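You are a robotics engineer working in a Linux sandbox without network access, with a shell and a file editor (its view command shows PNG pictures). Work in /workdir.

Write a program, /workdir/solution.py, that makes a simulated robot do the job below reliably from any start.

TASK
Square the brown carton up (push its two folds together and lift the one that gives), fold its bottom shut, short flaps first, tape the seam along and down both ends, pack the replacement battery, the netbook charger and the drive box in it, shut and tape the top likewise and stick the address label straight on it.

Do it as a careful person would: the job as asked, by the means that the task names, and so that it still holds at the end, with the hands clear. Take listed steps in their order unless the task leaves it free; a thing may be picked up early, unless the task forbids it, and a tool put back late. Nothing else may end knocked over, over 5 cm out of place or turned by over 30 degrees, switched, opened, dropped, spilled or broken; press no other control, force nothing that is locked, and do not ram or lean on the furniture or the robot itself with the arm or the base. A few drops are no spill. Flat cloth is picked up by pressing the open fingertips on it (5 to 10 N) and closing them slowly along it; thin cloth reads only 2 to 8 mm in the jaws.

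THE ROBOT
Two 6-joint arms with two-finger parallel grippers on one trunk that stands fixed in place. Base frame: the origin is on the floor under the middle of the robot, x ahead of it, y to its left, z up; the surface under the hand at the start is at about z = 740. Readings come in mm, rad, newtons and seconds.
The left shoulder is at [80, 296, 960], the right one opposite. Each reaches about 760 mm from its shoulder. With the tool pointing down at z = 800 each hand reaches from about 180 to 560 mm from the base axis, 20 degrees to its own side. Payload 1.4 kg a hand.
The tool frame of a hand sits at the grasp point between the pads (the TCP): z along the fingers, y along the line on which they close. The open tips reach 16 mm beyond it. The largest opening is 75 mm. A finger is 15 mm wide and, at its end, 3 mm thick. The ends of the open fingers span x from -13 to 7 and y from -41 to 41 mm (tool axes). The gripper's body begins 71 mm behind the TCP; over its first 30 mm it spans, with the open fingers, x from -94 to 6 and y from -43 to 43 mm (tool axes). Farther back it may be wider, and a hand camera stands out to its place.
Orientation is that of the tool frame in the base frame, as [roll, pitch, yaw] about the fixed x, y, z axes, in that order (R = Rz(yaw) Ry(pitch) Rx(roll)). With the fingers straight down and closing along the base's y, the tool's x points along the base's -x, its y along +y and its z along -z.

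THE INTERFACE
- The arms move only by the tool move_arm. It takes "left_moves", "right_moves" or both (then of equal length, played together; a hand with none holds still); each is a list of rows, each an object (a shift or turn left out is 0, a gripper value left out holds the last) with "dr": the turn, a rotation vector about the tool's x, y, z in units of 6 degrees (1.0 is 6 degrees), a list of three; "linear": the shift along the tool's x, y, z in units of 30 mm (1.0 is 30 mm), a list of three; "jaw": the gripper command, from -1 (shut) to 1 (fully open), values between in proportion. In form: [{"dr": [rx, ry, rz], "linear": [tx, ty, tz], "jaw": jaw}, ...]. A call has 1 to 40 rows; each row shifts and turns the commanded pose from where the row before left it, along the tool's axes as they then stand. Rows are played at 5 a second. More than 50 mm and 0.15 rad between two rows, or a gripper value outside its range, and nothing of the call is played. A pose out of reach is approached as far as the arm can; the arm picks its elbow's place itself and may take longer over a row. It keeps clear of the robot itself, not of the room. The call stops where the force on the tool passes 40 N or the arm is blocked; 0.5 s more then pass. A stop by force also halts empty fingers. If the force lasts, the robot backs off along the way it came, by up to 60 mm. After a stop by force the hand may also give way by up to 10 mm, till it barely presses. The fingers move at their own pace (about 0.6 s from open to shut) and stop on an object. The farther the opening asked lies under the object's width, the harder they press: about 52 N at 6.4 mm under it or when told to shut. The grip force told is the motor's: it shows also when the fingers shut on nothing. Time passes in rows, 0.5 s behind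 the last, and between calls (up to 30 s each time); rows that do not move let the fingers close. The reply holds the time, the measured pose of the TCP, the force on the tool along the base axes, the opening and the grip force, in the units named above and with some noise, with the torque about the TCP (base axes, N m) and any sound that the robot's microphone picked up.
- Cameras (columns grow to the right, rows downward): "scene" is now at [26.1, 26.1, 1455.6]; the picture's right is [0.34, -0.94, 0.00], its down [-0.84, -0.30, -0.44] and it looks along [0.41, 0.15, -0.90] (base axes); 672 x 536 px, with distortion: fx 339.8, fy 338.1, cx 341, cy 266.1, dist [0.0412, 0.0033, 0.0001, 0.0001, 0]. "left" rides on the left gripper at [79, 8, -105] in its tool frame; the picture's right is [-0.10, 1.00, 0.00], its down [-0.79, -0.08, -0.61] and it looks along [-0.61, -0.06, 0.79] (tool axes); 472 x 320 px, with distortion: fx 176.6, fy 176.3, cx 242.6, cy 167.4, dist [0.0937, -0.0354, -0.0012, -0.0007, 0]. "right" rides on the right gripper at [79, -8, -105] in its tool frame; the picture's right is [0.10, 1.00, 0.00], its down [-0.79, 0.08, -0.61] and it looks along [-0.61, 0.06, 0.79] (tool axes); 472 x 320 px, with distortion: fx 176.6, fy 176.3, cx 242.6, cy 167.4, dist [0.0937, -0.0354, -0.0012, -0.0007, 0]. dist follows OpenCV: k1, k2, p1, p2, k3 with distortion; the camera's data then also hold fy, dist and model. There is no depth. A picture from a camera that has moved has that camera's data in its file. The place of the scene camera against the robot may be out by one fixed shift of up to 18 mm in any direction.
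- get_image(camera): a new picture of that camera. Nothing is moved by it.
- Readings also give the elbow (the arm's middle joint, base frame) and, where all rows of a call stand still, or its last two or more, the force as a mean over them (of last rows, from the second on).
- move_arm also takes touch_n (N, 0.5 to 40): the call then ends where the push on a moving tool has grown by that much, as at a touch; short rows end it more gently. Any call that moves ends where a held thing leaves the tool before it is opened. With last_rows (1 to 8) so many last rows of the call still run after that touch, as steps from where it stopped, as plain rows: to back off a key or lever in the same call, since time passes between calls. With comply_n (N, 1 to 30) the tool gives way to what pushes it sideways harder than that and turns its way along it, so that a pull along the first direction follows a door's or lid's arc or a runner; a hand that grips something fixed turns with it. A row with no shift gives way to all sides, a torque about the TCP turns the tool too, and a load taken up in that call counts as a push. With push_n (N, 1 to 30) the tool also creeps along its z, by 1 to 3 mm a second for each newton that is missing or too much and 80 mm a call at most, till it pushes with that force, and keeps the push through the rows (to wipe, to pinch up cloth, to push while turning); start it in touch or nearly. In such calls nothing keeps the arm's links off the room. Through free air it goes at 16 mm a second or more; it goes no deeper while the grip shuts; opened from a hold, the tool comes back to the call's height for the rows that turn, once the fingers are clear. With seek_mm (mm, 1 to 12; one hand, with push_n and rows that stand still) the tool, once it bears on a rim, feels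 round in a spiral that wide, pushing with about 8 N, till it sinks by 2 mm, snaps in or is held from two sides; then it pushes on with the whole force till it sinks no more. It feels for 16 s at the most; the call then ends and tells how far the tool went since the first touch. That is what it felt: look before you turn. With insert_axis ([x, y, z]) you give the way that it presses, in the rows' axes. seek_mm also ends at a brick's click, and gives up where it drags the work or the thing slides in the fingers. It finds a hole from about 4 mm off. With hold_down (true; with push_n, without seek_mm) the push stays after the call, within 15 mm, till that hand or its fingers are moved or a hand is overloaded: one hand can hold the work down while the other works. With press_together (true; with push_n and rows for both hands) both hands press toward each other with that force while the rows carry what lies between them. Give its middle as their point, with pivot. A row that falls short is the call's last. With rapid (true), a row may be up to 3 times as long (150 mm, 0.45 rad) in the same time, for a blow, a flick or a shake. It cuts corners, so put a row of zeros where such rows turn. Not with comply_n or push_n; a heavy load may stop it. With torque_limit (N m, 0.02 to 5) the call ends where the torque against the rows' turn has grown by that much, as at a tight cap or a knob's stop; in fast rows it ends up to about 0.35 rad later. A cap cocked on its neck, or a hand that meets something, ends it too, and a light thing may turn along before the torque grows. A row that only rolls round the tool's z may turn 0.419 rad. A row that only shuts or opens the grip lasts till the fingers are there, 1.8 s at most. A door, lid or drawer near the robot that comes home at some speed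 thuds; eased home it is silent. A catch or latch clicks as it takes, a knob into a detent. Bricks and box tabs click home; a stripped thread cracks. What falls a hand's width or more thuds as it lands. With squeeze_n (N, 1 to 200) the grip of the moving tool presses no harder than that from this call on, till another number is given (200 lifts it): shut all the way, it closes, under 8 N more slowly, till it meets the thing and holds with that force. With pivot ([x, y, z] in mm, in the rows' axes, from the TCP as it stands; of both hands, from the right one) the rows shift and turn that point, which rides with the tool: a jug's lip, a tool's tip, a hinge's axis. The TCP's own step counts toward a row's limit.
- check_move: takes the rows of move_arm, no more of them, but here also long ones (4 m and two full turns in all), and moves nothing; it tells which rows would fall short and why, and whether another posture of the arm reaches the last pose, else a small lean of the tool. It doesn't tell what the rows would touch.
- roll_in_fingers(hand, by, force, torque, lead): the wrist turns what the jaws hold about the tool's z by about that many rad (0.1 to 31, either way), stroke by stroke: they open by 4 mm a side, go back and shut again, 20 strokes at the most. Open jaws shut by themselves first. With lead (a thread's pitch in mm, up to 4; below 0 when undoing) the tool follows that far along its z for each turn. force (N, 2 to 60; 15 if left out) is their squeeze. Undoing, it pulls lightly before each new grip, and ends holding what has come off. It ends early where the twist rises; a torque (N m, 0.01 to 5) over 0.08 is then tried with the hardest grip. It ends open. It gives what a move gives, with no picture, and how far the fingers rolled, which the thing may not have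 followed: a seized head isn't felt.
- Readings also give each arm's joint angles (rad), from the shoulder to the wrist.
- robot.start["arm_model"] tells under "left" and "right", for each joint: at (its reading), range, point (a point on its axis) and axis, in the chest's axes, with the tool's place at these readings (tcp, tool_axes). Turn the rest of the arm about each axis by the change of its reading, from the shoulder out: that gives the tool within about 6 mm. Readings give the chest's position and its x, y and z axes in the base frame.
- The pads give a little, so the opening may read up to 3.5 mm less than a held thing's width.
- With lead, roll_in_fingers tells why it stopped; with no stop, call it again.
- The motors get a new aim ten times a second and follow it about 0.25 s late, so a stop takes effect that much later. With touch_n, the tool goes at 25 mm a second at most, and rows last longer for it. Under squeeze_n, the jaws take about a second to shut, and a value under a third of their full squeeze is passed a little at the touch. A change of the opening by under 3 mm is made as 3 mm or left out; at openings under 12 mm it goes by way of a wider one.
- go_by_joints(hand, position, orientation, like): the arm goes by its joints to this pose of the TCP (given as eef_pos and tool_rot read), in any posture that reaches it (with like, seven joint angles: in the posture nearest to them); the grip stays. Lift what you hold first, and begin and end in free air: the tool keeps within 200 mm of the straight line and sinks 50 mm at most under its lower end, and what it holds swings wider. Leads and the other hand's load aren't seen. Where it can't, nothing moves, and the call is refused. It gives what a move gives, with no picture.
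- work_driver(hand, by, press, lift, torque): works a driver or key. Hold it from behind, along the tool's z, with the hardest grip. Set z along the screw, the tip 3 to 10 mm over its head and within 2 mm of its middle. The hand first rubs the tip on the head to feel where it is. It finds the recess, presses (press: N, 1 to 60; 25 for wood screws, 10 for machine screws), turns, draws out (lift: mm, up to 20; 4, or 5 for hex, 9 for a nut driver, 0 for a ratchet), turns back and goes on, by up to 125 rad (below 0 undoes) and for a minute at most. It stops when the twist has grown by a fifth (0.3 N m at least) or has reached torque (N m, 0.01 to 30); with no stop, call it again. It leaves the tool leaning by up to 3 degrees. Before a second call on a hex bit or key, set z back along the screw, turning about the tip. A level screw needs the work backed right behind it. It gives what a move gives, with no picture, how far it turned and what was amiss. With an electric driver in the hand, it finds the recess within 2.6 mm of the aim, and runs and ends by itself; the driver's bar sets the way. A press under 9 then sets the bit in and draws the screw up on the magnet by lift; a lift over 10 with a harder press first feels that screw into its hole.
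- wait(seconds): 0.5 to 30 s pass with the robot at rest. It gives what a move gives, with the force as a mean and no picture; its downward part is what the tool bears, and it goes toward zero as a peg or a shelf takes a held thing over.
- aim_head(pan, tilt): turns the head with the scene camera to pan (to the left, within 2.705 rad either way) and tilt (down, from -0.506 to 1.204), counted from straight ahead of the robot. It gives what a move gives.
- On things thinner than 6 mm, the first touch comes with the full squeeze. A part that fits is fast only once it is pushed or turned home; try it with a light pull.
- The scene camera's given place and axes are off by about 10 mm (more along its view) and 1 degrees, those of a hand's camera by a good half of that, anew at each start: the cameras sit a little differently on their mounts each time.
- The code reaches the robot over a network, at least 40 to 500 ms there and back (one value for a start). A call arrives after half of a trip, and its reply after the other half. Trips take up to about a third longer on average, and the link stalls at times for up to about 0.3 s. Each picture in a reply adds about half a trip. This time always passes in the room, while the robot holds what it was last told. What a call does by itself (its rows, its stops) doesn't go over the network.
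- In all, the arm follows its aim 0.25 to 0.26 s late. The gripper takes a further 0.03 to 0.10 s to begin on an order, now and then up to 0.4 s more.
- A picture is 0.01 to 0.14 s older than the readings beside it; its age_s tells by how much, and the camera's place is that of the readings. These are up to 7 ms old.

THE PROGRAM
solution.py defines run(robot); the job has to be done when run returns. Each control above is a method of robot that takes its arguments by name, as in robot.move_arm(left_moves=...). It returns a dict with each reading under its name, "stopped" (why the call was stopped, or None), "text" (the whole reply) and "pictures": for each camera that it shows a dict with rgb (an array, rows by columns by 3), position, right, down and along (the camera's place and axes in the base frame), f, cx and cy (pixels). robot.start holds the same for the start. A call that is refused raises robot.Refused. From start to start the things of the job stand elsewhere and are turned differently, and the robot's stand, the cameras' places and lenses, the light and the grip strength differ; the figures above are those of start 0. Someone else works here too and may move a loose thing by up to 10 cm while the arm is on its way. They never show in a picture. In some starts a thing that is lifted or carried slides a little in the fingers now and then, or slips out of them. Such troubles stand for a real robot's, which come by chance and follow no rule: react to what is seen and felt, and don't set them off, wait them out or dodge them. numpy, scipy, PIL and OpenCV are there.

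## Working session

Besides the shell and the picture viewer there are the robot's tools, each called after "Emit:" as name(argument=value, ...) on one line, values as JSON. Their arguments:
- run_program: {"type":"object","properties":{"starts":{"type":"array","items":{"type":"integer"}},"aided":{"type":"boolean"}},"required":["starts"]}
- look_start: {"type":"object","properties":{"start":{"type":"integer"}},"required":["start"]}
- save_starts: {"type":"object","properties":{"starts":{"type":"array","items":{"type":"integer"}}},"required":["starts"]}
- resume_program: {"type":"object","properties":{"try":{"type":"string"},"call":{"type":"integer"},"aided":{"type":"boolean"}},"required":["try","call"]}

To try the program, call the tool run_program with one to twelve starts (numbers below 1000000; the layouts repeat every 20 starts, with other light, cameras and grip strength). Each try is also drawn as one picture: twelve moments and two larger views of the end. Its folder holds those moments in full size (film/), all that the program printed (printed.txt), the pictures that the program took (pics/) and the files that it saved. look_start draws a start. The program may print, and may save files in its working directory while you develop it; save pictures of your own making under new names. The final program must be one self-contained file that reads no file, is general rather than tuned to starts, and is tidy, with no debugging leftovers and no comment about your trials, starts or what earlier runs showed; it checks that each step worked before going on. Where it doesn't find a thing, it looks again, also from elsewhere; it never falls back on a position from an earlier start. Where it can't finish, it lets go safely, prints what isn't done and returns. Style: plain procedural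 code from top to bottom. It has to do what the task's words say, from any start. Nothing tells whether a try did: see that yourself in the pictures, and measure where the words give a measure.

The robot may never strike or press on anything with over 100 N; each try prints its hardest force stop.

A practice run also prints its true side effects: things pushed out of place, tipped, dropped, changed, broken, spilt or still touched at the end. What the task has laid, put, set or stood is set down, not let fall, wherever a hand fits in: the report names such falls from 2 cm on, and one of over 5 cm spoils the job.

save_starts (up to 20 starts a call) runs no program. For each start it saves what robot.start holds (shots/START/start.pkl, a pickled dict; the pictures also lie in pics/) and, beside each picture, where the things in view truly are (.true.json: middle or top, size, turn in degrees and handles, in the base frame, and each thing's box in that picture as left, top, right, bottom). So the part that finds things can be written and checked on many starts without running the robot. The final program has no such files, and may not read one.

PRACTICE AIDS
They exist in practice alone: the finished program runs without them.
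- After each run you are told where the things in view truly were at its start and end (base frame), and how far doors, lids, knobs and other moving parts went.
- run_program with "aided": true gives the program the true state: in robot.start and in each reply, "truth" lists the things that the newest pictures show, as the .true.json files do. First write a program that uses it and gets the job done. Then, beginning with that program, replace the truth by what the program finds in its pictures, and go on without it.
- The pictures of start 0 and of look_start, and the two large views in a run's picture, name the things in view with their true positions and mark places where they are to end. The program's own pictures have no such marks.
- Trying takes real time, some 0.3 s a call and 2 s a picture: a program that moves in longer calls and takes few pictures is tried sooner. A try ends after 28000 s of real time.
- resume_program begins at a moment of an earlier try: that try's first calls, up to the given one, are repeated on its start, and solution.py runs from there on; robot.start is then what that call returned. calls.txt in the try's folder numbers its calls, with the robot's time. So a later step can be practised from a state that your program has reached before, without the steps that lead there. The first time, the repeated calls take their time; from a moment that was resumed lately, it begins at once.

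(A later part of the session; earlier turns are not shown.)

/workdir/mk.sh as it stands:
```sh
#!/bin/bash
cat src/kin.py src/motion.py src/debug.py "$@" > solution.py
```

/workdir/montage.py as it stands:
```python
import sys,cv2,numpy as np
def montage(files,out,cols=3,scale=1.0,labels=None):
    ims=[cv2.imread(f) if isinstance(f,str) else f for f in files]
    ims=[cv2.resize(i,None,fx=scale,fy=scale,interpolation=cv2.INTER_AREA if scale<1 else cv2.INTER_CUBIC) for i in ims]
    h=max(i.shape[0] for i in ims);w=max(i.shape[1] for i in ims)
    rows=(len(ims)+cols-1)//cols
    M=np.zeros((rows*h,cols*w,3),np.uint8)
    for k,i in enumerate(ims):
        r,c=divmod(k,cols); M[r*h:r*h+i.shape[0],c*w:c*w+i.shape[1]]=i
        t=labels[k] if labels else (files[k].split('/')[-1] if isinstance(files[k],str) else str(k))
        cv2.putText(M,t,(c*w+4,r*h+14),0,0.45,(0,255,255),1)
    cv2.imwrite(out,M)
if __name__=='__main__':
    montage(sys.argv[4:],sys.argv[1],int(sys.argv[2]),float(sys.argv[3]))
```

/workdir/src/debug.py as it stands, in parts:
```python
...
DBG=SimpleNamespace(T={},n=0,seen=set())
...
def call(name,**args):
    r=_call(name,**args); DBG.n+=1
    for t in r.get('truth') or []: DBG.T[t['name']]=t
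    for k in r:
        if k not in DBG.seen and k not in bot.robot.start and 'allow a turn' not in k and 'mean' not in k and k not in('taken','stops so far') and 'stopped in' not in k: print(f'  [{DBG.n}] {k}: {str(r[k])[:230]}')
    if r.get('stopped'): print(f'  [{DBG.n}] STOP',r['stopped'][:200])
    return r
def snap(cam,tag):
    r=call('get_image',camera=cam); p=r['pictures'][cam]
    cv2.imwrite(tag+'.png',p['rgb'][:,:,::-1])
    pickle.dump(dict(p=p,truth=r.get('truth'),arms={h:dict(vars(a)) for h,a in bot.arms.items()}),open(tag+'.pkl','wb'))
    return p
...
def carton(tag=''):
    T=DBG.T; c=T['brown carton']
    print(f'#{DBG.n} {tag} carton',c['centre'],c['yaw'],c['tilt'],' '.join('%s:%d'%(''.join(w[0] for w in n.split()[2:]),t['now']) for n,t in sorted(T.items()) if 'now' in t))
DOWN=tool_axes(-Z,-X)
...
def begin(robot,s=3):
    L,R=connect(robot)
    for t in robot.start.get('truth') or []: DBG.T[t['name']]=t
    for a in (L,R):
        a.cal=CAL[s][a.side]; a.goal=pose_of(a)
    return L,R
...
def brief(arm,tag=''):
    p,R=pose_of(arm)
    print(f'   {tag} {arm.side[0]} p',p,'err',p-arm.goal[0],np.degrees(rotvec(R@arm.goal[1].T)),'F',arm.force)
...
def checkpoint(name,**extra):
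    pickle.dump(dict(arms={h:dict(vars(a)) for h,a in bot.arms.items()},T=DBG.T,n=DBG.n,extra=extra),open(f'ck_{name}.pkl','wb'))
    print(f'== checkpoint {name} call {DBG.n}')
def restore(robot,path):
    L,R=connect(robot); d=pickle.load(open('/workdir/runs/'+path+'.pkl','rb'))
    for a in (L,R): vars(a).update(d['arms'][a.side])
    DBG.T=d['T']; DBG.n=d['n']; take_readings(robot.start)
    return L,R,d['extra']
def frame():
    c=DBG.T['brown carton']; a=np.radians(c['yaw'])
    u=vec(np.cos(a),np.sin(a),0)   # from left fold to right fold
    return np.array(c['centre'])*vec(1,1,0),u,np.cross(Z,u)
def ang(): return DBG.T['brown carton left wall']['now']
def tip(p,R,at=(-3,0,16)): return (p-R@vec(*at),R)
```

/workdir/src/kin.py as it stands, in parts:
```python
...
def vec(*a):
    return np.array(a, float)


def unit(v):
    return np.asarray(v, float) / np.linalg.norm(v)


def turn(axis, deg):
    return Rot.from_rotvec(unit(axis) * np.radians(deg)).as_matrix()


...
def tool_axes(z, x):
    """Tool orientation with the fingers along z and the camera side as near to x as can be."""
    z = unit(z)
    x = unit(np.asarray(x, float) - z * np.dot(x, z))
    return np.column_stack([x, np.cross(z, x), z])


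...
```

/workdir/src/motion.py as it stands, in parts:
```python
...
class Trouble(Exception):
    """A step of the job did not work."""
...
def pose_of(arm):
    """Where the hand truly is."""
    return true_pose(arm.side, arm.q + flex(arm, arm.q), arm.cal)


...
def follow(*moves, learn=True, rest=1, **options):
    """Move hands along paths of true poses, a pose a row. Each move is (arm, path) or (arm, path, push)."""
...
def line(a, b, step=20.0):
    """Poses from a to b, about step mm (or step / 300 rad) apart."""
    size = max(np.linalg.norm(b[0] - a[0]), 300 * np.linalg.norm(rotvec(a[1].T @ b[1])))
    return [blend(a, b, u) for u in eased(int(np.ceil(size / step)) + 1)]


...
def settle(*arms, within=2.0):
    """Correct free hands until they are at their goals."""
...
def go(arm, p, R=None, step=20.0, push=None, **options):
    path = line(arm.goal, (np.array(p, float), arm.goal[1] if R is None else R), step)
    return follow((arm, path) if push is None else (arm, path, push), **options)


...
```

Emit:
run_program(starts=[3], aided=true)

```text
start 3: the program ran to its end; ended at 86 s after 32 calls; force stops 0; side effects: none; picture: runs/011_start3/film.png
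truly, at the start (base frame, mm): brown carton middle [420.0, -30.0, 742.0], turned -90.0 degrees; replacement battery middle [490.0, 289.0, 749.0], turned -27.0 degrees; brown carton inside top [380.0, -30.0, 813.0], turned -90.0 degrees; netbook charger middle [488.0, 151.0, 754.0], turned -9.0 degrees; drive box middle [614.0, 28.0, 751.0], turned 123.0 degrees; address label middle [650.0, -190.0, 815.0], turned -90.0 degrees; brown carton back bottom flap middle [339.0, -170.0, 751.0], turned to 0.0 degrees (shut 90.0, open 0.0); brown carton front bottom flap middle [339.0, -30.0, 742.0], turned to 0.0 degrees (shut 90.0, open 0.0); brown carton back wall middle [420.0, -170.0, 751.0], turned to 178.0 degrees (shut 90.0, open 0.0); brown carton left bottom flap middle [343.0, 10.0, 748.0], turned to 0.0 degrees (shut 90.0, open 0.0); brown carton left wall middle [420.0, 10.0, 748.0], turned to 2.0 degrees (shut 90.0, open 0.0); brown carton back top flap middle [501.0, -170.0, 751.0], turned to 0.0 degrees (shut 90.0, open 0.0); brown carton front top flap middle [501.0, -30.0, 742.0], turned to 0.0 degrees (shut 90.0, open 0.0); brown carton left top flap middle [497.0, 10.0, 748.0], turned to 0.0 degrees (shut 90.0, open 0.0); red tape gun middle [464.0, -406.0, 769.0], turned 10.0 degrees; label feeder middle [676.0, -190.0, 777.0], turned -90.0 degrees
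truly, at the end (base frame, mm): brown carton middle [418.0, -33.0, 742.0], turned -90.0 degrees; replacement battery middle [490.0, 289.0, 749.0], turned -27.0 degrees; brown carton inside top [378.0, -33.0, 813.0], turned -90.0 degrees; netbook charger middle [488.0, 151.0, 754.0], turned -9.0 degrees; drive box middle [614.0, 28.0, 751.0], turned 123.0 degrees; address label middle [650.0, -190.0, 815.0], turned -90.0 degrees; brown carton left wall middle [419.0, 39.0, 803.0], turned to 55.9 degrees (shut 90.0, open 0.0); brown carton left bottom flap middle [341.0, 40.0, 803.0], turned to 0.0 degrees (shut 90.0, open 0.0); brown carton left top flap middle [496.0, 38.0, 802.0], turned to 0.8 degrees (shut 90.0, open 0.0); brown carton right wall middle [417.0, -184.0, 801.0], turned to 55.9 degrees (shut 90.0, open 0.0); brown carton back wall middle [417.0, -112.0, 861.0], turned to 124.1 degrees (shut 90.0, open 0.0); brown carton right bottom flap middle [339.0, -183.0, 800.0], turned to -0.0 degrees (shut 90.0, open 0.0); brown carton back bottom flap middle [336.0, -111.0, 861.0], turned to 0.0 degrees (shut 90.0, open 0.0); brown carton back top flap middle [499.0, -112.0, 861.0], turned to 0.0 degrees (shut 90.0, open 0.0); brown carton front bottom flap middle [337.0, -32.0, 742.0], turned to 0.1 degrees (shut 90.0, open 0.0); red tape gun middle [464.0, -406.0, 769.0], turned 10.0 degrees
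truly, parts that move: brown carton back bottom flap turns from 90 (shut) to 0 (open) degrees: 0 at the start, 0 to 0 on the way, 0 at the end; brown carton front bottom flap turns from 90 (shut) to 0 (open) degrees: 0 at the start, 0 to 0.1 on the way, 0.1 at the end; brown carton back wall turns from 90 (shut) to 0 (open) degrees: 178 at the start, 64.4 to 178 on the way, 124.1 at the end; brown carton left bottom flap turns from 90 (shut) to 0 (open) degrees: 0 at the start, 0 to 0 on the way, 0 at the end; brown carton left wall turns from 90 (shut) to 0 (open) degrees: 2 at the start, 2 to 115.6 on the way, 55.9 at the end; brown carton back top flap turns from 90 (shut) to 0 (open) degrees: 0 at the start, 0 to 0 on the way, 0 at the end; brown carton front top flap turns from 90 (shut) to 0 (open) degrees: 0 at the start, 0 to 0.2 on the way, 0.2 at the end; brown carton left top flap turns from 90 (shut) to 0 (open) degrees: 0 at the start, 0 to 0.8 on the way, 0.8 at the end
.2 -3.5  1.1] [-0.6 -0.2 -0.6] F [-3.3 16.8  2.3]
    r p [ 418.6 -278.7  759.9] err [1.6 6.5 1.6] [ 1.5 -0.3  0.2] F [  6.4 -16.1   0.4]
#15 push carton [420.0, -28.0, 742.0] -90.0 0 bbf:0 btf:0 bw:178 fbf:0 ftf:0 lbf:0 ltf:0 lw:2
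#16 lift carton [418.0, -29.0, 743.0] -92.0 1 bbf:0 btf:0 bw:178 fbf:0 ftf:0 lbf:0 ltf:0 lw:2
#17 push 20 carton [418.0, -29.0, 742.0] -91.0 0 bbf:0 btf:0 bw:175 fbf:0 ftf:0 lbf:0 ltf:0 lw:4
#18 th15 carton [418.0, -29.0, 742.0] -91.0 0 bbf:0 btf:0 bw:168 fbf:0 ftf:0 lbf:0 ltf:0 lw:11
    r p [ 412.1 -276.2  783.2] err [-4.9  4.6 -3.5] [1.3 1.3 0.2] F [ -1.5 -13.8  -1.7]
    l p [416.2  88.7 756.2] err [-0.8 -2.8  0.6] [-0.5 -0.2 -0.5] F [-4.1 13.4  0.7]
#19 th25 carton [418.0, -29.0, 742.0] -91.0 0 bbf:0 btf:0 bw:159 fbf:0 ftf:0 lbf:0 ltf:0 lw:20
    r p [ 411.6 -271.   805.6] err [-5.4  0.8 -5.3] [-0.3  1.6  0.1] F [ 1.6 -8.  -2.7]
    l p [416.4  89.9 755.7] err [-0.6 -1.6  0.2] [-0.2 -0.2 -0.4] F [-4.   8.2  2.6]
#20 th45 carton [416.0, -29.0, 742.0] -92.0 0 bbf:0 btf:0 bw:138 fbf:0 ftf:0 lbf:0 ltf:0 lw:41
    r p [ 409.9 -245.4  848.4] err [-7.1 -2.2 -2.7] [-0.8  2.3 -0.1] F [-2.  -6.2  0. ]
    l p [416.6  90.8 755.5] err [-0.4 -0.7 -0. ] [-0.1 -0.1 -0.3] F [-3.   6.1  2. ]
#21 th70 carton [417.0, -30.0, 743.0] -92.0 0 bbf:0 btf:0 bw:106 fbf:0 ftf:0 lbf:0 ltf:0 lw:73
    r p [ 411.4 -183.6  889.1] err [-5.6  7.6  5. ] [1.2 0.8 0.1] F [-5.7 -6.   3.9]
    l p [416.8  90.7 755.6] err [-0.2 -0.8  0. ] [-0.1 -0.1 -0.2] F [-5.1  6.2  2.4]
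#22 th90 carton [417.0, -33.0, 743.0] -91.0 1 bbf:0 btf:0 bw:81 fbf:0 ftf:0 lbf:0 ltf:0 lw:98
    r p [ 413.7 -130.3  887.4] err [-3.3 12.3 -5.4] [ 2.2  0.5 -0.2] F [-6.4 -7.3  0.4]
    l p [416.1  89.4 755.6] err [-0.9 -2.1  0. ] [-0.  -0.  -0.3] F [-3.8  4.5  0.5]
#23 th100 carton [415.0, -55.0, 749.0] -92.0 2 bbf:0 btf:0 bw:64 fbf:0 ftf:0 lbf:0 ltf:0 lw:115
    r p [ 413.4 -112.8  882. ] err [-3.6  5.1 -8.7] [ 0.7  0.9 -0.4] F [-9.8 -9.9 -1.5]
    l p [416.   89.5 755.2] err [-1.  -2.  -0.4] [-0.   0.  -0.3] F [-3.6  5.   0.6]
== checkpoint a call 26
#27 back carton [418.0, -33.0, 742.0] -91.0 0 bbf:0 btf:0 bw:94 fbf:0 ftf:0 lbf:0 ltf:0 lw:85 rbf:0 rtf:0 rw:85
#28 off carton [418.0, -33.0, 742.0] -90.0 0 bbf:0 btf:0 bw:124 fbf:0 ftf:0 lbf:0 ltf:0 lw:55 rbf:0 rtf:0 rw:55
#30 10s carton [418.0, -33.0, 742.0] -90.0 0 bbf:0 btf:0 bw:124 fbf:0 ftf:0 lbf:0 ltf:0 lw:55 rbf:0 rtf:0 rw:55
#32 40s carton [418.0, -33.0, 742.0] -90.0 0 bbf:0 btf:0 bw:124 fbf:0 ftf:0 lbf:0 ltf:0 lw:55 rbf:0 rtf:0 rw:55
```

```bash
cd /workdir && python3 montage.py tmp/m.png 2 0.8 runs/011_start3/s1.png runs/011_start3/s2.png && cat > exp/e10.py <<'EOF'
def run(robot):
    L,R,_=restore(robot,'011_start3/ck_a')
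    c,u,w=vec(418,-33,0),-Y,X
    D=DOWN
    go(L,L.goal[0]-u*45+Z*30,push=0*Z,learn=False); carton('left away'); 
    go(L,vec(330,330,950),DOWN); carton('left away'); brief(R)
    def state():
        c,u,w=frame(); return c+u*110+Z*743,u
    for th in (125,135,145):
        A,u=state()
        h=A+140*(u*np.cos(np.radians(th))+Z*np.sin(np.radians(th)))
        p,Rr=tip(h,turn(w,-14)@D,(-3,-4.5*np.sign(u@D[:,1]),9))
        go(R,p,Rr,step=6,push=0*Z,learn=False); carton('th%d'%th); brief(R)
    snap('scene','s1')
    go(R,R.goal[0]+u*50+Z*70,step=6); carton('off')
    go(R,R.goal[0]+u*90+Z*20,step=6); carton('off')
    call('wait',seconds=10); snap('scene','s2'); carton('10s')
    checkpoint('b')
EOF
./mk.sh exp/e10.py
```

```text
(no output)
```

Emit:
resume_program(try="011_start3", call=26, aided=true)

```text
start 3: the program ran to its end; ended at 71 s after 10 calls; force stops 0; side effects: none; picture: runs/012_start3/film.png
truly, at the start (base frame, mm): brown carton middle [420.0, -30.0, 742.0], turned -90.0 degrees; replacement battery middle [490.0, 289.0, 749.0], turned -27.0 degrees; brown carton inside top [380.0, -30.0, 813.0], turned -90.0 degrees; netbook charger middle [488.0, 151.0, 754.0], turned -9.0 degrees; drive box middle [614.0, 28.0, 751.0], turned 123.0 degrees; address label middle [650.0, -190.0, 815.0], turned -90.0 degrees; brown carton back bottom flap middle [339.0, -170.0, 751.0], turned to 0.0 degrees (shut 90.0, open 0.0); brown carton front bottom flap middle [339.0, -30.0, 742.0], turned to 0.0 degrees (shut 90.0, open 0.0); brown carton back wall middle [420.0, -170.0, 751.0], turned to 178.0 degrees (shut 90.0, open 0.0); brown carton left bottom flap middle [343.0, 10.0, 748.0], turned to 0.0 degrees (shut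 90.0, open 0.0); brown carton left wall middle [420.0, 10.0, 748.0], turned to 2.0 degrees (shut 90.0, open 0.0); brown carton back top flap middle [501.0, -170.0, 751.0], turned to 0.0 degrees (shut 90.0, open 0.0); brown carton front top flap middle [501.0, -30.0, 742.0], turned to 0.0 degrees (shut 90.0, open 0.0); brown carton left top flap middle [497.0, 10.0, 748.0], turned to 0.0 degrees (shut 90.0, open 0.0); red tape gun middle [464.0, -406.0, 769.0], turned 10.0 degrees; label feeder middle [676.0, -190.0, 777.0], turned -90.0 degrees
truly, at the end (base frame, mm): brown carton middle [413.0, 50.0, 742.0], turned -93.0 degrees; replacement battery middle [490.0, 289.0, 749.0], turned -27.0 degrees; brown carton inside top [374.0, 52.0, 813.0], turned -93.0 degrees; netbook charger middle [490.0, 178.0, 754.0], turned -5.0 degrees; drive box middle [614.0, 28.0, 751.0], turned 123.0 degrees; address label middle [650.0, -190.0, 815.0], turned -90.0 degrees; brown carton right wall middle [406.0, -98.0, 803.0], turned to 59.3 degrees (shut 90.0, open 0.0); brown carton right top flap middle [483.0, -101.0, 803.0], turned to 0.1 degrees (shut 90.0, open 0.0); brown carton right bottom flap middle [328.0, -93.0, 803.0], turned to -0.0 degrees (shut 90.0, open 0.0); brown carton back wall middle [410.0, -22.0, 866.0], turned to 120.7 degrees (shut 90.0, open 0.0); brown carton back top flap middle [491.0, -26.0, 866.0], turned to 0.0 degrees (shut 90.0, open 0.0); brown carton back bottom flap middle [329.0, -17.0, 866.0], turned to 0.0 degrees (shut 90.0, open 0.0); brown carton left bottom flap middle [340.0, 129.0, 805.0], turned to 0.0 degrees (shut 90.0, open 0.0); brown carton left wall middle [417.0, 125.0, 805.0], turned to 59.3 degrees (shut 90.0, open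 0.0); red tape gun middle [464.0, -406.0, 769.0], turned 10.0 degrees; brown carton left top flap middle [495.0, 121.0, 804.0], turned to 1.5 degrees (shut 90.0, open 0.0)
truly, parts that move: brown carton back bottom flap turns from 90 (shut) to 0 (open) degrees: 0 at the start, 0 to 0 on the way, 0 at the end; brown carton front bottom flap turns from 90 (shut) to 0 (open) degrees: 0 at the start, 0 to 0.1 on the way, 0.1 at the end; brown carton back wall turns from 90 (shut) to 0 (open) degrees: 178 at the start, 64.4 to 178 on the way, 120.7 at the end; brown carton left bottom flap turns from 90 (shut) to 0 (open) degrees: 0 at the start, 0 to 0 on the way, 0 at the end; brown carton left wall turns from 90 (shut) to 0 (open) degrees: 2 at the start, 2 to 115.6 on the way, 59.3 at the end; brown carton back top flap turns from 90 (shut) to 0 (open) degrees: 0 at the start, 0 to 0 on the way, 0 at the end; brown carton front top flap turns from 90 (shut) to 0 (open) degrees: 0 at the start, 0 to 0.3 on the way, 0.2 at the end; brown carton left top flap turns from 90 (shut) to 0 (open) degrees: 0 at the start, 0 to 1.5 on the way, 1.5 at the end
#27 left away carton [415.0, -55.0, 749.0] -92.0 2 bbf:0 btf:0 bw:74 fbf:0 ftf:0 lbf:0 ltf:1 lw:105 rbf:0 rtf:0 rw:115
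#28 left away carton [415.0, -55.0, 749.0] -92.0 2 bbf:0 btf:0 bw:74 fbf:0 ftf:0 lbf:0 ltf:1 lw:105 rbf:0 rtf:0 rw:115
    r p [414.1 -99.9 883.6] err [-2.9 18.  -7.1] [ 2.8  0.3 -0.1] F [-7.9 -5.5  0.1]
#29 th125 carton [415.0, -55.0, 749.0] -92.0 2 bbf:0 btf:0 bw:83 fbf:0 ftf:0 lbf:0 ltf:1 lw:96 rbf:0 rtf:0 rw:115
    r p [411.9 -81.9 873.2] err [1.  4.9 5.7] [ 1.5 -0.5 -0.2] F [-8.8 -8.4  0.9]
#30 th135 carton [415.0, -55.0, 749.0] -92.0 2 bbf:0 btf:0 bw:77 fbf:0 ftf:0 lbf:0 ltf:1 lw:102 rbf:0 rtf:0 rw:115
    r p [413.  -67.6 870.1] err [ 1.4  0.6 18.3] [ 0.1 -1.5  0.2] F [-8.1 -6.2  4.9]
#31 th145 carton [415.0, -55.0, 749.0] -92.0 2 bbf:0 btf:0 bw:66 fbf:0 ftf:0 lbf:0 ltf:1 lw:113 rbf:0 rtf:0 rw:115
    r p [412.9 -51.9 838.5] err [0.7 0.6 5.4] [-0.1 -0.3 -0.1] F [-10.1  -8.6   0.8]
#33 off carton [413.0, 50.0, 742.0] -93.0 0 bbf:0 btf:0 bw:116 fbf:0 ftf:0 lbf:0 ltf:1 lw:63 rbf:0 rtf:0 rw:63
#34 off carton [413.0, 50.0, 742.0] -93.0 0 bbf:0 btf:0 bw:120 fbf:0 ftf:0 lbf:0 ltf:1 lw:59 rbf:0 rtf:0 rw:59
#36 10s carton [413.0, 50.0, 742.0] -93.0 0 bbf:0 btf:0 bw:120 fbf:0 ftf:0 lbf:0 ltf:1 lw:59 rbf:0 rtf:0 rw:59
== checkpoint b call 36
```

View /workdir/tmp/m.png

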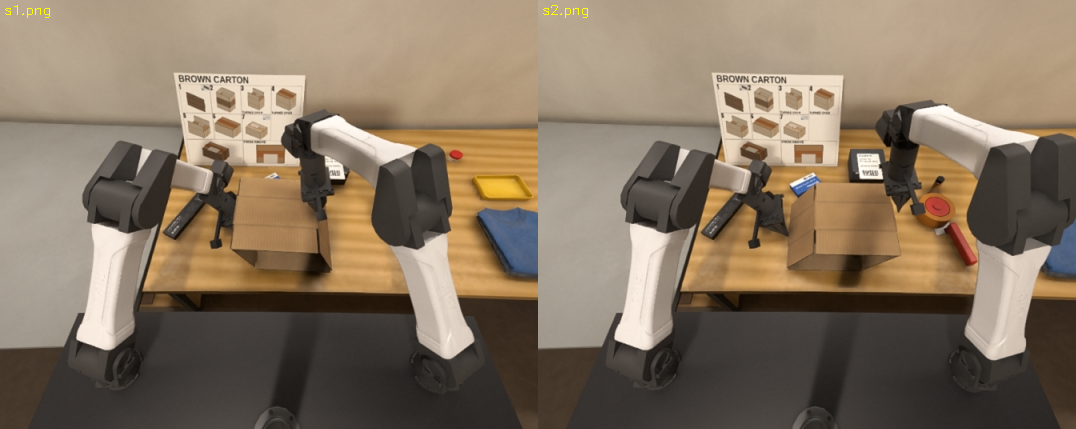

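```bash
cd /workdir && cat > exp/e11.py <<'EOF'
def run(robot):
    L,R=begin(robot)
    L.cal[8]-=4; R.cal[8]+=2.5
    follow((L,line(L.goal,(vec(300,400,950),DOWN))),(R,line(R.goal,(vec(330,-330,950),DOWN))))
    call('aim_head',pan=0,tilt=1.0); snap('scene','s0')
    L.jaw=R.jaw=0
    c,u,w=frame()
    D=tool_axes(-Z,-w)
    RL=turn(w,-32)@D; RR=turn(w,8)@D
    pl=tip(c-u*113+Z*742,RL)[0]; pr=tip(c+u*253+Z*742.5,RR)[0]
    follow((L,line(L.goal,(pl+Z*40-u*8,RL)),0*Z),(R,line(R.goal,(pr+Z*40+u*8,RR)),0*Z)); settle(L,R)
    follow((L,line(L.goal,(pl-u*6,RL),8)),(R,line(R.goal,(pr+u*6,RR),8))); settle(L,R)
    f=24
    follow((L,line(L.goal,(pl,RL),3)+[(pl,RL)]*4,u*8),(R,line(R.goal,(pr,RR),3)+[(pr,RR)]*4,-u*8),learn=False)
    follow((L,[(pl,RL)]*4,u*f),(R,[(pr,RR)]*4,-u*f),learn=False); carton('push')
    go(R,pr+Z*16,step=3,learn=False); carton('lift')
    A=c+u*110+Z*743; F=c-u*110+Z*743
    def arc(th):
        h=A+140*(u*np.cos(np.radians(th))+Z*np.sin(np.radians(th)))
        Rr=turn(w,np.interp(th,[0,20,90],[8,8,-38]))@D
        return tip(h,Rr,(-3,np.interp(th,[20,90],[4.5,7])*np.sign(-u@Rr[:,1]),9)), unit(F-h)
    last=7
    for th,f in ((15,14),(25,8),(45,6),(70,5),(90,5),(97,4)):
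        path=[arc(t)[0] for t in np.arange(last+2.5,th+.1,2.5)]; last=th
        d=arc(th)[1]
        if th>80: d=unit(d-Z*(1 if th==90 else 4))
        follow((L,[L.goal]*len(path),u*f*(-d@u)),(R,path,d*f),learn=False); carton('th%d'%th); brief(R)
    checkpoint('a')
    go(L,L.goal[0]-u*25+Z*40,push=0*Z,learn=False); go(L,vec(330,330,950),DOWN); carton('left away'); 
    for th in (110,125,140,150):
        path=[arc(t)[0] for t in np.arange(last+2.5,th+.1,2.5)]; last=th
        follow((R,path,-Z*3),learn=False); carton('th%d'%th); brief(R)
    snap('scene','s1'); snap('right','r1')
    checkpoint('b')
    path=[arc(t)[0] for t in np.arange(147,95,-2.5)]
    follow((R,path,-Z*1),learn=False); carton('back')
    go(R,R.goal[0]+u*30+Z*30,push=0*Z); carton('off')
    go(R,R.goal[0]+u*80+Z*20); carton('off')
    call('wait',seconds=10); snap('scene','s2'); carton('10s')
    checkpoint('c')
EOF
./mk.sh exp/e11.py
```

```text
(no output)
```

Emit:
run_program(starts=[3], aided=true)

```text
start 3: the program ran to its end; ended at 67 s after 32 calls; force stops 0; side effects: none; picture: runs/013_start3/film.png
truly, at the start (base frame, mm): brown carton middle [420.0, -30.0, 742.0], turned -90.0 degrees; replacement battery middle [490.0, 289.0, 749.0], turned -27.0 degrees; brown carton inside top [380.0, -30.0, 813.0], turned -90.0 degrees; netbook charger middle [488.0, 151.0, 754.0], turned -9.0 degrees; drive box middle [614.0, 28.0, 751.0], turned 123.0 degrees; address label middle [650.0, -190.0, 815.0], turned -90.0 degrees; brown carton back bottom flap middle [339.0, -170.0, 751.0], turned to 0.0 degrees (shut 90.0, open 0.0); brown carton front bottom flap middle [339.0, -30.0, 742.0], turned to 0.0 degrees (shut 90.0, open 0.0); brown carton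 back wall middle [420.0, -170.0, 751.0], turned to 178.0 degrees (shut 90.0, open 0.0); brown carton left bottom flap middle [343.0, 10.0, 748.0], turned to 0.0 degrees (shut 90.0, open 0.0); brown carton left wall middle [420.0, 10.0, 748.0], turned to 2.0 degrees (shut 90.0, open 0.0); brown carton back top flap middle [501.0, -170.0, 751.0], turned to 0.0 degrees (shut 90.0, open 0.0); brown carton front top flap middle [501.0, -30.0, 742.0], turned to 0.0 degrees (shut 90.0, open 0.0); brown carton left top flap middle [497.0, 10.0, 748.0], turned to 0.0 degrees (shut 90.0, open 0.0); red tape gun middle [464.0, -406.0, 769.0], turned 10.0 degrees; label feeder middle [676.0, -190.0, 777.0], turned -90.0 degrees
truly, at the end (base frame, mm): brown carton middle [396.0, 133.0, 763.0], turned -68.0 degrees; replacement battery middle [491.0, 290.0, 749.0], turned -28.0 degrees; brown carton inside top [360.0, 111.0, 833.0], turned -68.0 degrees; netbook charger middle [439.0, 237.0, 754.0], turned 22.0 degrees; drive box middle [614.0, 28.0, 751.0], turned 123.0 degrees; address label middle [650.0, -190.0, 815.0], turned -90.0 degrees; brown carton left wall middle [381.0, 169.0, 773.0], turned to 2.0 degrees (shut 90.0, open 0.0); brown carton left top flap middle [453.0, 198.0, 775.0], turned to 0.4 degrees (shut 90.0, open 0.0); red tape gun middle [464.0, -406.0, 769.0], turned 10.0 degrees; brown carton left bottom flap middle [309.0, 140.0, 771.0], turned to 0.4 degrees (shut 90.0, open 0.0); brown carton back bottom flap middle [373.0, -28.0, 756.0], turned to -1.4 degrees (shut 90.0, open 0.0); brown carton front top flap middle [471.0, 163.0, 765.0], turned to -0.1 degrees (shut 90.0, open 0.0); brown carton back wall middle [448.0, 3.0, 758.0], turned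 to 178.0 degrees (shut 90.0, open 0.0); label feeder middle [676.0, -190.0, 777.0], turned -90.0 degrees; brown carton front bottom flap middle [320.0, 102.0, 760.0], turned to -0.4 degrees (shut 90.0, open 0.0); brown carton back top flap middle [524.0, 34.0, 760.0], turned to 0.0 degrees (shut 90.0, open 0.0)
truly, parts that move: brown carton back bottom flap turns from 90 (shut) to 0 (open) degrees: 0 at the start, -1.4 to 0 on the way, -1.4 at the end; brown carton front bottom flap turns from 90 (shut) to 0 (open) degrees: 0 at the start, -0.4 to 0 on the way, -0.4 at the end; brown carton back wall turns from 90 (shut) to 0 (open) degrees: 178 at the start, 177.9 to 178 on the way, 178 at the end; brown carton left bottom flap turns from 90 (shut) to 0 (open) degrees: 0 at the start, 0 to 0.4 on the way, 0.4 at the end; brown carton left wall turns from 90 (shut) to 0 (open) degrees: 2 at the start, 2 to 2.1 on the way, 2 at the end; brown carton back top flap turns from 90 (shut) to 0 (open) degrees: 0 at the start, 0 to 0 on the way, 0 at the end; brown carton front top flap turns from 90 (shut) to 0 (open) degrees: 0 at the start, -0.1 to 0 on the way, -0.1 at the end; brown carton left top flap turns from 90 (shut) to 0 (open) degrees: 0 at the start, 0 to 0.5 on the way, 0.4 at the end
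ton [418.0, -28.0, 746.0] -91.0 2 bbf:0 btf:0 bw:178 fbf:0 ftf:0 lbf:0 ltf:0 lw:2
#14 th15 carton [417.0, -28.0, 749.0] -91.0 4 bbf:0 btf:0 bw:178 fbf:0 ftf:0 lbf:0 ltf:0 lw:2
    r p [ 407.5 -277.7  781.2] err [-9.5  3.6 -5.1] [0.9 2.7 0.1] F [ -0.3 -13.7  -3.5]
#15 th25 carton [417.0, -27.0, 756.0] -91.0 8 bbf:0 btf:0 bw:178 fbf:0 ftf:0 lbf:0 ltf:0 lw:2
    r p [ 408.1 -275.1  806.2] err [-8.9 -2.8 -4.6] [-1.   2.5 -0.2] F [-1.8 -9.  -3. ]
#16 th45 carton [417.0, -25.0, 771.0] -91.0 15 bbf:0 btf:0 bw:178 fbf:0 ftf:0 lbf:0 ltf:0 lw:2
    r p [ 408.9 -261.6  852. ] err [ -8.1 -18.6   0.3] [-4.   2.5 -0.5] F [ -4.  -11.2   0.8]
#17 th70 carton [418.0, -18.0, 788.0] -91.0 25 bbf:0 btf:0 bw:178 fbf:0 ftf:0 lbf:0 ltf:0 lw:2
    r p [ 409.7 -234.9  908.3] err [ -7.3 -45.1  22.9] [-9.7  2.3  0.2] F [ -7.4 -18.1   5.7]
#18 th90 carton [451.0, -5.0, 793.0] -72.0 28 bbf:0 btf:0 bw:177 fbf:0 ftf:0 lbf:0 ltf:0 lw:2
    r p [ 507.8 -202.   922.8] err [ 90.8 -62.   28.4] [ -8.8 -20.8   1.6] F [ -1.  -28.2   9.1]
#19 th97 carton [458.0, -2.0, 794.0] -68.0 28 bbf:0 btf:0 bw:177 fbf:0 ftf:0 lbf:0 ltf:0 lw:2
    r p [ 531.  -190.2  925.8] err [114.  -62.5  32. ] [ -6.8 -27.    0.5] F [  4.4 -24.4  11.6]
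== checkpoint a call 19
#21 left away carton [401.0, 129.0, 763.0] -68.0 6 bbf:-1 btf:0 bw:178 fbf:0 ftf:0 lbf:0 ltf:0 lw:2
#22 th110 carton [401.0, 129.0, 763.0] -68.0 6 bbf:-1 btf:0 bw:178 fbf:0 ftf:0 lbf:0 ltf:0 lw:2
    r p [463.8 -51.  806.4] err [ 46.8  42.2 -79.9] [ 12.6 -14.5  -1. ] F [2.1 1.  1.3]
#23 th125 carton [401.0, 129.0, 763.0] -68.0 6 bbf:-1 btf:0 bw:178 fbf:0 ftf:0 lbf:0 ltf:0 lw:2
    r p [446.7 -29.  786. ] err [ 29.7  30.7 -83. ] [ 13.  -13.8  -1.2] F [ 2.2  1.1 -0.1]
#24 th140 carton [398.0, 134.0, 763.0] -68.0 6 bbf:-1 btf:0 bw:178 fbf:0 ftf:0 lbf:0 ltf:0 lw:2
    r p [433.  -19.2 772.9] err [ 16.   13.5 -71.5] [ 12.4 -13.1  -1. ] F [-0.4 -3.2  3.7]
#25 th150 carton [397.0, 134.0, 763.0] -68.0 6 bbf:-1 btf:0 bw:178 fbf:0 ftf:0 lbf:0 ltf:0 lw:2
    r p [431.2 -18.1 771.5] err [ 14.2   0.6 -52.9] [ 11.2 -13.8  -0.2] F [-1.4 -5.7  8.4]
== checkpoint b call 27
#28 back carton [396.0, 133.0, 763.0] -68.0 6 bbf:-1 btf:0 bw:178 fbf:0 ftf:0 lbf:0 ltf:0 lw:2
#29 off carton [396.0, 133.0, 763.0] -68.0 6 bbf:-1 btf:0 bw:178 fbf:0 ftf:0 lbf:0 ltf:0 lw:2
#30 off carton [396.0, 133.0, 763.0] -68.0 6 bbf:-1 btf:0 bw:178 fbf:0 ftf:0 lbf:0 ltf:0 lw:2
#32 10s carton [396.0, 133.0, 763.0] -68.0 6 bbf:-1 btf:0 bw:178 fbf:0 ftf:0 lbf:0 ltf:0 lw:2
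== checkpoint c call 32
```

```bash
cd /workdir
cat > exp/e12.py <<'EOF'
def run(robot):
    L,R=begin(robot)
    L.cal[8]-=4; R.cal[8]+=2.5
    follow((L,line(L.goal,(vec(300,400,950),DOWN))),(R,line(R.goal,(vec(330,-330,950),DOWN))))
    call('aim_head',pan=0,tilt=1.0); snap('scene','s0')
    L.jaw=R.jaw=0
    def both(pl,pr,step=8,fl=0*Z,fr=0*Z,hold=0,**k):
        return follow((L,line(L.goal,(pl,RL),step)+[(pl,RL)]*hold,fl),(R,line(R.goal,(pr,RR),step)+[(pr,RR)]*hold,fr),**k)
    for tl,hl,tr,hr in ((32,-1,8,1),(32,1.5,8,1),(26,-1,8,1),(40,-1,8,1),(32,-1,30,4),(32,-1,30,6),(32,-1,30,8),(32,-1,30,1),(8,-1,30,6)):
        c,u,w=frame(); D=tool_axes(-Z,-w)
        RL=turn(w,-tl)@D; RR=turn(w,tr)@D
        pl=tip(c-u*113+Z*741,RL)[0]; pr=tip(c+u*253+Z*741,RR)[0]
        both(pl+Z*25-u*8,pr+Z*25+u*8,20); settle(L,R)
        both(pl-Z*9-u*8,pr-Z*9+u*8,5,learn=False,rest=2)
        tz=lambda a:(pose_of(a)[0]+pose_of(a)[1]@vec(-3,0,16))[2]
        zl,zr=tz(L),tz(R)
        pl=pl+Z*(zl-741+hl); pr=pr+Z*(zr-741+hr)
        both(pl-u*8+Z*(3 if hl>0 else 0),pr+u*8+Z*3,3,learn=False); 
        both(pl-u*7,pr+u*7,3,learn=False); settle(R,*([L] if hl>0 else []),within=1.0)
        dn=-Z*(3 if hl<0 else 0)
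        both(pl,pr,3,u*6+dn,-u*6,3,learn=False)
        s='tl %d hl %.1f tr %d hr %.1f table %.1f %.1f | at 6N %.1f %.1f'%(tl,hl,tr,hr,zl,zr,tz(L)-zl,tz(R)-zr)
        both(pl,pr,3,u*13+dn,-u*13,3,learn=False)
        s+=' 13N %.1f %.1f'%(tz(L)-zl,tz(R)-zr)
        for f in (13,17,21,25,29):
            if both(pl,pr+Z*9,3,u*f+dn,-u*f,5,learn=False): break
            s+=' [%d: %d z%.0f %.1f %.1f]'%(f,ang(),DBG.T['brown carton']['centre'][2],tz(L)-zl,tz(R)-zr)
            if ang()>=4: break
        both(pl,pr-Z*2,3,u*4,-u*4,3,learn=False)
        both(pl-u*10+Z*3,pr+u*10+Z*2,5,learn=False)
        both(pl-u*10+Z*25,pr+u*10+Z*25,20)
        call('wait',seconds=1); call('get_image',camera='scene')
        print(s,'-> rest',DBG.T['brown carton left wall']['now'],DBG.T['brown carton back wall']['centre'],DBG.T['brown carton']['yaw'])
EOF
./mk.sh exp/e12.py
```

```text
(no output)
```

Emit:
run_program(starts=[3], aided=true)

```text
start 3: the program ran to its end; ended at 312 s after 194 calls; force stops 0; side effects: none; picture: runs/014_start3/film.png
truly, at the start (base frame, mm): brown carton middle [420.0, -30.0, 742.0], turned -90.0 degrees; replacement battery middle [490.0, 289.0, 749.0], turned -27.0 degrees; brown carton inside top [380.0, -30.0, 813.0], turned -90.0 degrees; netbook charger middle [488.0, 151.0, 754.0], turned -9.0 degrees; drive box middle [614.0, 28.0, 751.0], turned 123.0 degrees; address label middle [650.0, -190.0, 815.0], turned -90.0 degrees; brown carton back bottom flap middle [339.0, -170.0, 751.0], turned to 0.0 degrees (shut 90.0, open 0.0); brown carton front bottom flap middle [339.0, -30.0, 742.0], turned to 0.0 degrees (shut 90.0, open 0.0); brown carton back wall middle [420.0, -170.0, 751.0], turned to 178.0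 degrees (shut 90.0, open 0.0); brown carton left bottom flap middle [343.0, 10.0, 748.0], turned to 0.0 degrees (shut 90.0, open 0.0); brown carton left wall middle [420.0, 10.0, 748.0], turned to 2.0 degrees (shut 90.0, open 0.0); brown carton back top flap middle [501.0, -170.0, 751.0], turned to 0.0 degrees (shut 90.0, open 0.0); brown carton front top flap middle [501.0, -30.0, 742.0], turned to 0.0 degrees (shut 90.0, open 0.0); brown carton left top flap middle [497.0, 10.0, 748.0], turned to 0.0 degrees (shut 90.0, open 0.0); red tape gun middle [464.0, -406.0, 769.0], turned 10.0 degrees; label feeder middle [676.0, -190.0, 777.0], turned -90.0 degrees
truly, at the end (base frame, mm): brown carton middle [421.0, -17.0, 742.0], turned -88.0 degrees; replacement battery middle [490.0, 289.0, 749.0], turned -27.0 degrees; brown carton inside top [381.0, -19.0, 813.0], turned -88.0 degrees; netbook charger middle [487.0, 153.0, 754.0], turned -10.0 degrees; drive box middle [614.0, 28.0, 751.0], turned 123.0 degrees; address label middle [650.0, -190.0, 815.0], turned -90.0 degrees; brown carton left wall middle [419.0, 23.0, 748.0], turned to 2.0 degrees (shut 90.0, open 0.0); brown carton right wall middle [428.0, -197.0, 744.0], turned to 2.0 degrees (shut 90.0, open 0.0); brown carton left bottom flap middle [342.0, 19.0, 748.0], turned to 0.0 degrees (shut 90.0, open 0.0); brown carton left top flap middle [496.0, 26.0, 748.0], turned to 0.0 degrees (shut 90.0, open 0.0); red tape gun middle [463.0, -405.0, 769.0], turned 8.0 degrees; brown carton right bottom flap middle [351.0, -200.0, 744.0], turned to -0.0 degrees (shut 90.0, open 0.0); brown carton back wall middle [426.0, -157.0, 751.0], turned to 178.0 degrees (shut 90.0, open 0.0); brown carton front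 bottom flap middle [339.0, -21.0, 742.0], turned to 0.1 degrees (shut 90.0, open 0.0); brown carton front top flap middle [502.0, -14.0, 742.0], turned to 0.4 degrees (shut 90.0, open 0.0); brown carton back bottom flap middle [345.0, -161.0, 751.0], turned to 0.0 degrees (shut 90.0, open 0.0)
truly, parts that move: brown carton back bottom flap turns from 90 (shut) to 0 (open) degrees: 0 at the start, 0 to 0 on the way, 0 at the end; brown carton front bottom flap turns from 90 (shut) to 0 (open) degrees: 0 at the start, 0 to 0.1 on the way, 0.1 at the end; brown carton back wall turns from 90 (shut) to 0 (open) degrees: 178 at the start, 172.7 to 178 on the way, 178 at the end; brown carton left bottom flap turns from 90 (shut) to 0 (open) degrees: 0 at the start, 0 to 0 on the way, 0 at the end; brown carton left wall turns from 90 (shut) to 0 (open) degrees: 2 at the start, 2 to 7.3 on the way, 2 at the end; brown carton back top flap turns from 90 (shut) to 0 (open) degrees: 0 at the start, 0 to 0 on the way, 0 at the end; brown carton front top flap turns from 90 (shut) to 0 (open) degrees: 0 at the start, 0 to 0.4 on the way, 0.4 at the end; brown carton left top flap turns from 90 (shut) to 0 (open) degrees: 0 at the start, 0 to 0 on the way, 0 at the end
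tl 32 hl -1.0 tr 8 hr 1.0 table 740.6 738.6 | at 6N 0.6 1.7 13N 1.4 1.5 [13: 2 z743 1.4 6.9] [17: 2 z744 1.9 6.9] [21: 2 z744 2.2 8.4] [25: 2 z743 2.3 6.3] [29: 2 z744 2.6 8.8] -> rest 2.0 [419.0, -167.0, 751.0] -90.0
tl 32 hl 1.5 tr 8 hr 1.0 table 740.8 738.9 | at 6N 3.3 0.6 13N 4.2 1.3 [13: 2 z743 4.2 3.7] [17: 2 z743 4.7 3.8] [21: 2 z743 5.0 5.4] [25: 2 z743 5.0 5.7] [29: 2 z743 4.9 5.6] -> rest 2.0 [423.0, -165.0, 751.0] -89.0
tl 26 hl -1.0 tr 8 hr 1.0 table 740.9 739.0 | at 6N 2.5 0.6 13N 2.6 1.6 [13: 2 z743 1.2 5.7] [17: 2 z743 1.4 4.8] [21: 2 z743 1.9 4.8] [25: 2 z743 2.1 5.0] [29: 2 z743 2.8 6.3] -> rest 2.0 [425.0, -164.0, 751.0] -89.0
tl 40 hl -1.0 tr 8 hr 1.0 table 741.8 738.8 | at 6N 0.3 0.6 13N 1.0 2.1 [13: 2 z743 1.0 5.0] [17: 3 z742 1.3 5.4] [21: 3 z742 1.7 5.7] [25: 3 z742 2.0 6.3] [29: 3 z742 2.5 6.8] -> rest 2.0 [423.0, -163.0, 751.0] -89.0
tl 32 hl -1.0 tr 30 hr 4.0 table 740.9 741.6 | at 6N 0.5 6.1 13N 1.3 6.4 [13: 2 z744 1.1 14.5] [17: 5 z742 1.4 14.3] -> rest 2.0 [426.0, -163.0, 751.0] -88.0
tl 32 hl -1.0 tr 30 hr 6.0 table 740.8 741.9 | at 6N 2.5 6.1 13N 3.2 6.4 [13: 6 z743 2.9 20.1] -> rest 2.0 [429.0, -163.0, 751.0] -86.0
tl 32 hl -1.0 tr 30 hr 8.0 table 740.9 739.2 | at 6N 2.3 10.6 13N 3.3 12.2 [13: 7 z742 3.1 22.5] -> rest 2.0 [429.0, -163.0, 751.0] -87.0
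tl 32 hl -1.0 tr 30 hr 1.0 table 740.6 739.7 | at 6N 0.8 0.7 13N 1.5 3.7 [13: 2 z743 1.4 5.8] [17: 2 z743 1.6 6.7] [21: 2 z743 2.1 6.9] [25: 2 z744 2.4 8.1] [29: 2 z744 2.7 9.3] -> rest 2.0 [427.0, -162.0, 751.0] -87.0
tl 8 hl -1.0 tr 30 hr 6.0 table 740.8 740.7 | at 6N 0.2 7.4 13N 0.7 8.4 [13: 2 z744 0.7 15.5] [17: 2 z744 0.8 16.5] [21: 5 z742 1.1 16.9] -> rest 2.0 [426.0, -157.0, 751.0] -88.0
```

```bash
cd /workdir
cat > exp/sq.py <<'EOF'
def tz(a): return (pose_of(a)[0]+pose_of(a)[1]@vec(-3,0,16))[2]
def square(L,R,top=150):
    L.cal[8]-=4; R.cal[8]+=2.5
    follow((L,line(L.goal,(vec(300,400,950),DOWN))),(R,line(R.goal,(vec(330,-330,950),DOWN))))
    call('aim_head',pan=0,tilt=1.0); call('get_image',camera='scene')
    L.jaw=R.jaw=0
    def both(pl,pr,step=8,fl=0*Z,fr=0*Z,hold=0,**k):
        return follow((L,line(L.goal,(pl,RL),step)+[(pl,RL)]*hold,fl),(R,line(R.goal,(pr,RR),step)+[(pr,RR)]*hold,fr),**k)
    c,u,w=frame(); D=tool_axes(-Z,-w)
    RL=turn(w,-30)@D; RR=turn(w,25)@D
    pl=tip(c-u*113+Z*741,RL)[0]; pr=tip(c+u*253+Z*741,RR)[0]
    both(pl+Z*25-u*4,pr+Z*25+u*4,20); settle(L,R)
    both(pl-Z*9-u*4,pr-Z*9+u*4,5,learn=False,rest=2)
    zl,zr=tz(L),tz(R)
    pl=pl+Z*(zl-741+1.5); pr=pr+Z*(zr-741+8)
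    both(pl-u*5+Z*3,pr+u*5+Z*3,3,learn=False); 
    both(pl-u*4,pr+u*4,3,learn=False); settle(R,L,within=1.0)
    both(pl,pr,3,u*6,-u*6,3,learn=False); print('heights',zl,zr,tz(L)-zl,tz(R)-zr)
    both(pl,pr,3,u*20,-u*20,3,learn=False)
    both(pl,pr+Z*10,3,u*20,-u*20,3,learn=False); carton('lift')
    if ang()<4: raise Trouble('flat')
    A=c+u*110+Z*743; F=c-u*110+Z*743
    def arc(th):
        h=A+140*(u*np.cos(np.radians(th))+Z*np.sin(np.radians(th)))
        Rr=turn(w,np.interp(th,[0,20,90],[25,25,-38]))@D
        return tip(h,Rr,(-3,np.interp(th,[20,90],[3,6])*np.sign(-u@Rr[:,1]),np.interp(th,[20,90],[16,10]))), unit(F-h)
    last=7
    for th,f in ((15,14),(25,8),(45,6),(70,5),(90,5),(97,4)):
        path=[arc(t)[0] for t in np.arange(last+2.5,th+.1,2.5)]; last=th
        d=arc(th)[1]
        if th>80: d=unit(d-Z*(1 if th==90 else 4))
        follow((L,[L.goal]*len(path),u*f*(-d@u)),(R,path,d*f),learn=False); carton('th%d'%th); brief(R)
    checkpoint('a')
    go(L,L.goal[0]-u*25+Z*40,push=0*Z,learn=False); go(L,vec(330,330,950),DOWN); carton('left away'); 
    for th in (110,125,140,top):
        path=[arc(t)[0] for t in np.arange(last+2.5,th+.1,2.5)]; last=th
        follow((R,path,-Z*3),learn=False); carton('th%d'%th); brief(R)
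    snap('scene','s1'); snap('right','r1')
    checkpoint('b')
    path=[arc(t)[0] for t in np.arange(top-3,95,-2.5)]
    follow((R,path,-Z*1),learn=False); carton('back')
    go(R,R.goal[0]+u*30+Z*30,push=0*Z); carton('off')
    go(R,R.goal[0]+u*80+Z*20); carton('off')
    call('wait',seconds=10); snap('scene','s2'); carton('10s')
    checkpoint('c')
EOF
cat > exp/e13.py <<'EOF'
def run(robot):
    L,R=begin(robot)
    square(L,R)
EOF
./mk.sh exp/sq.py exp/e13.py
```

```text
(no output)
```

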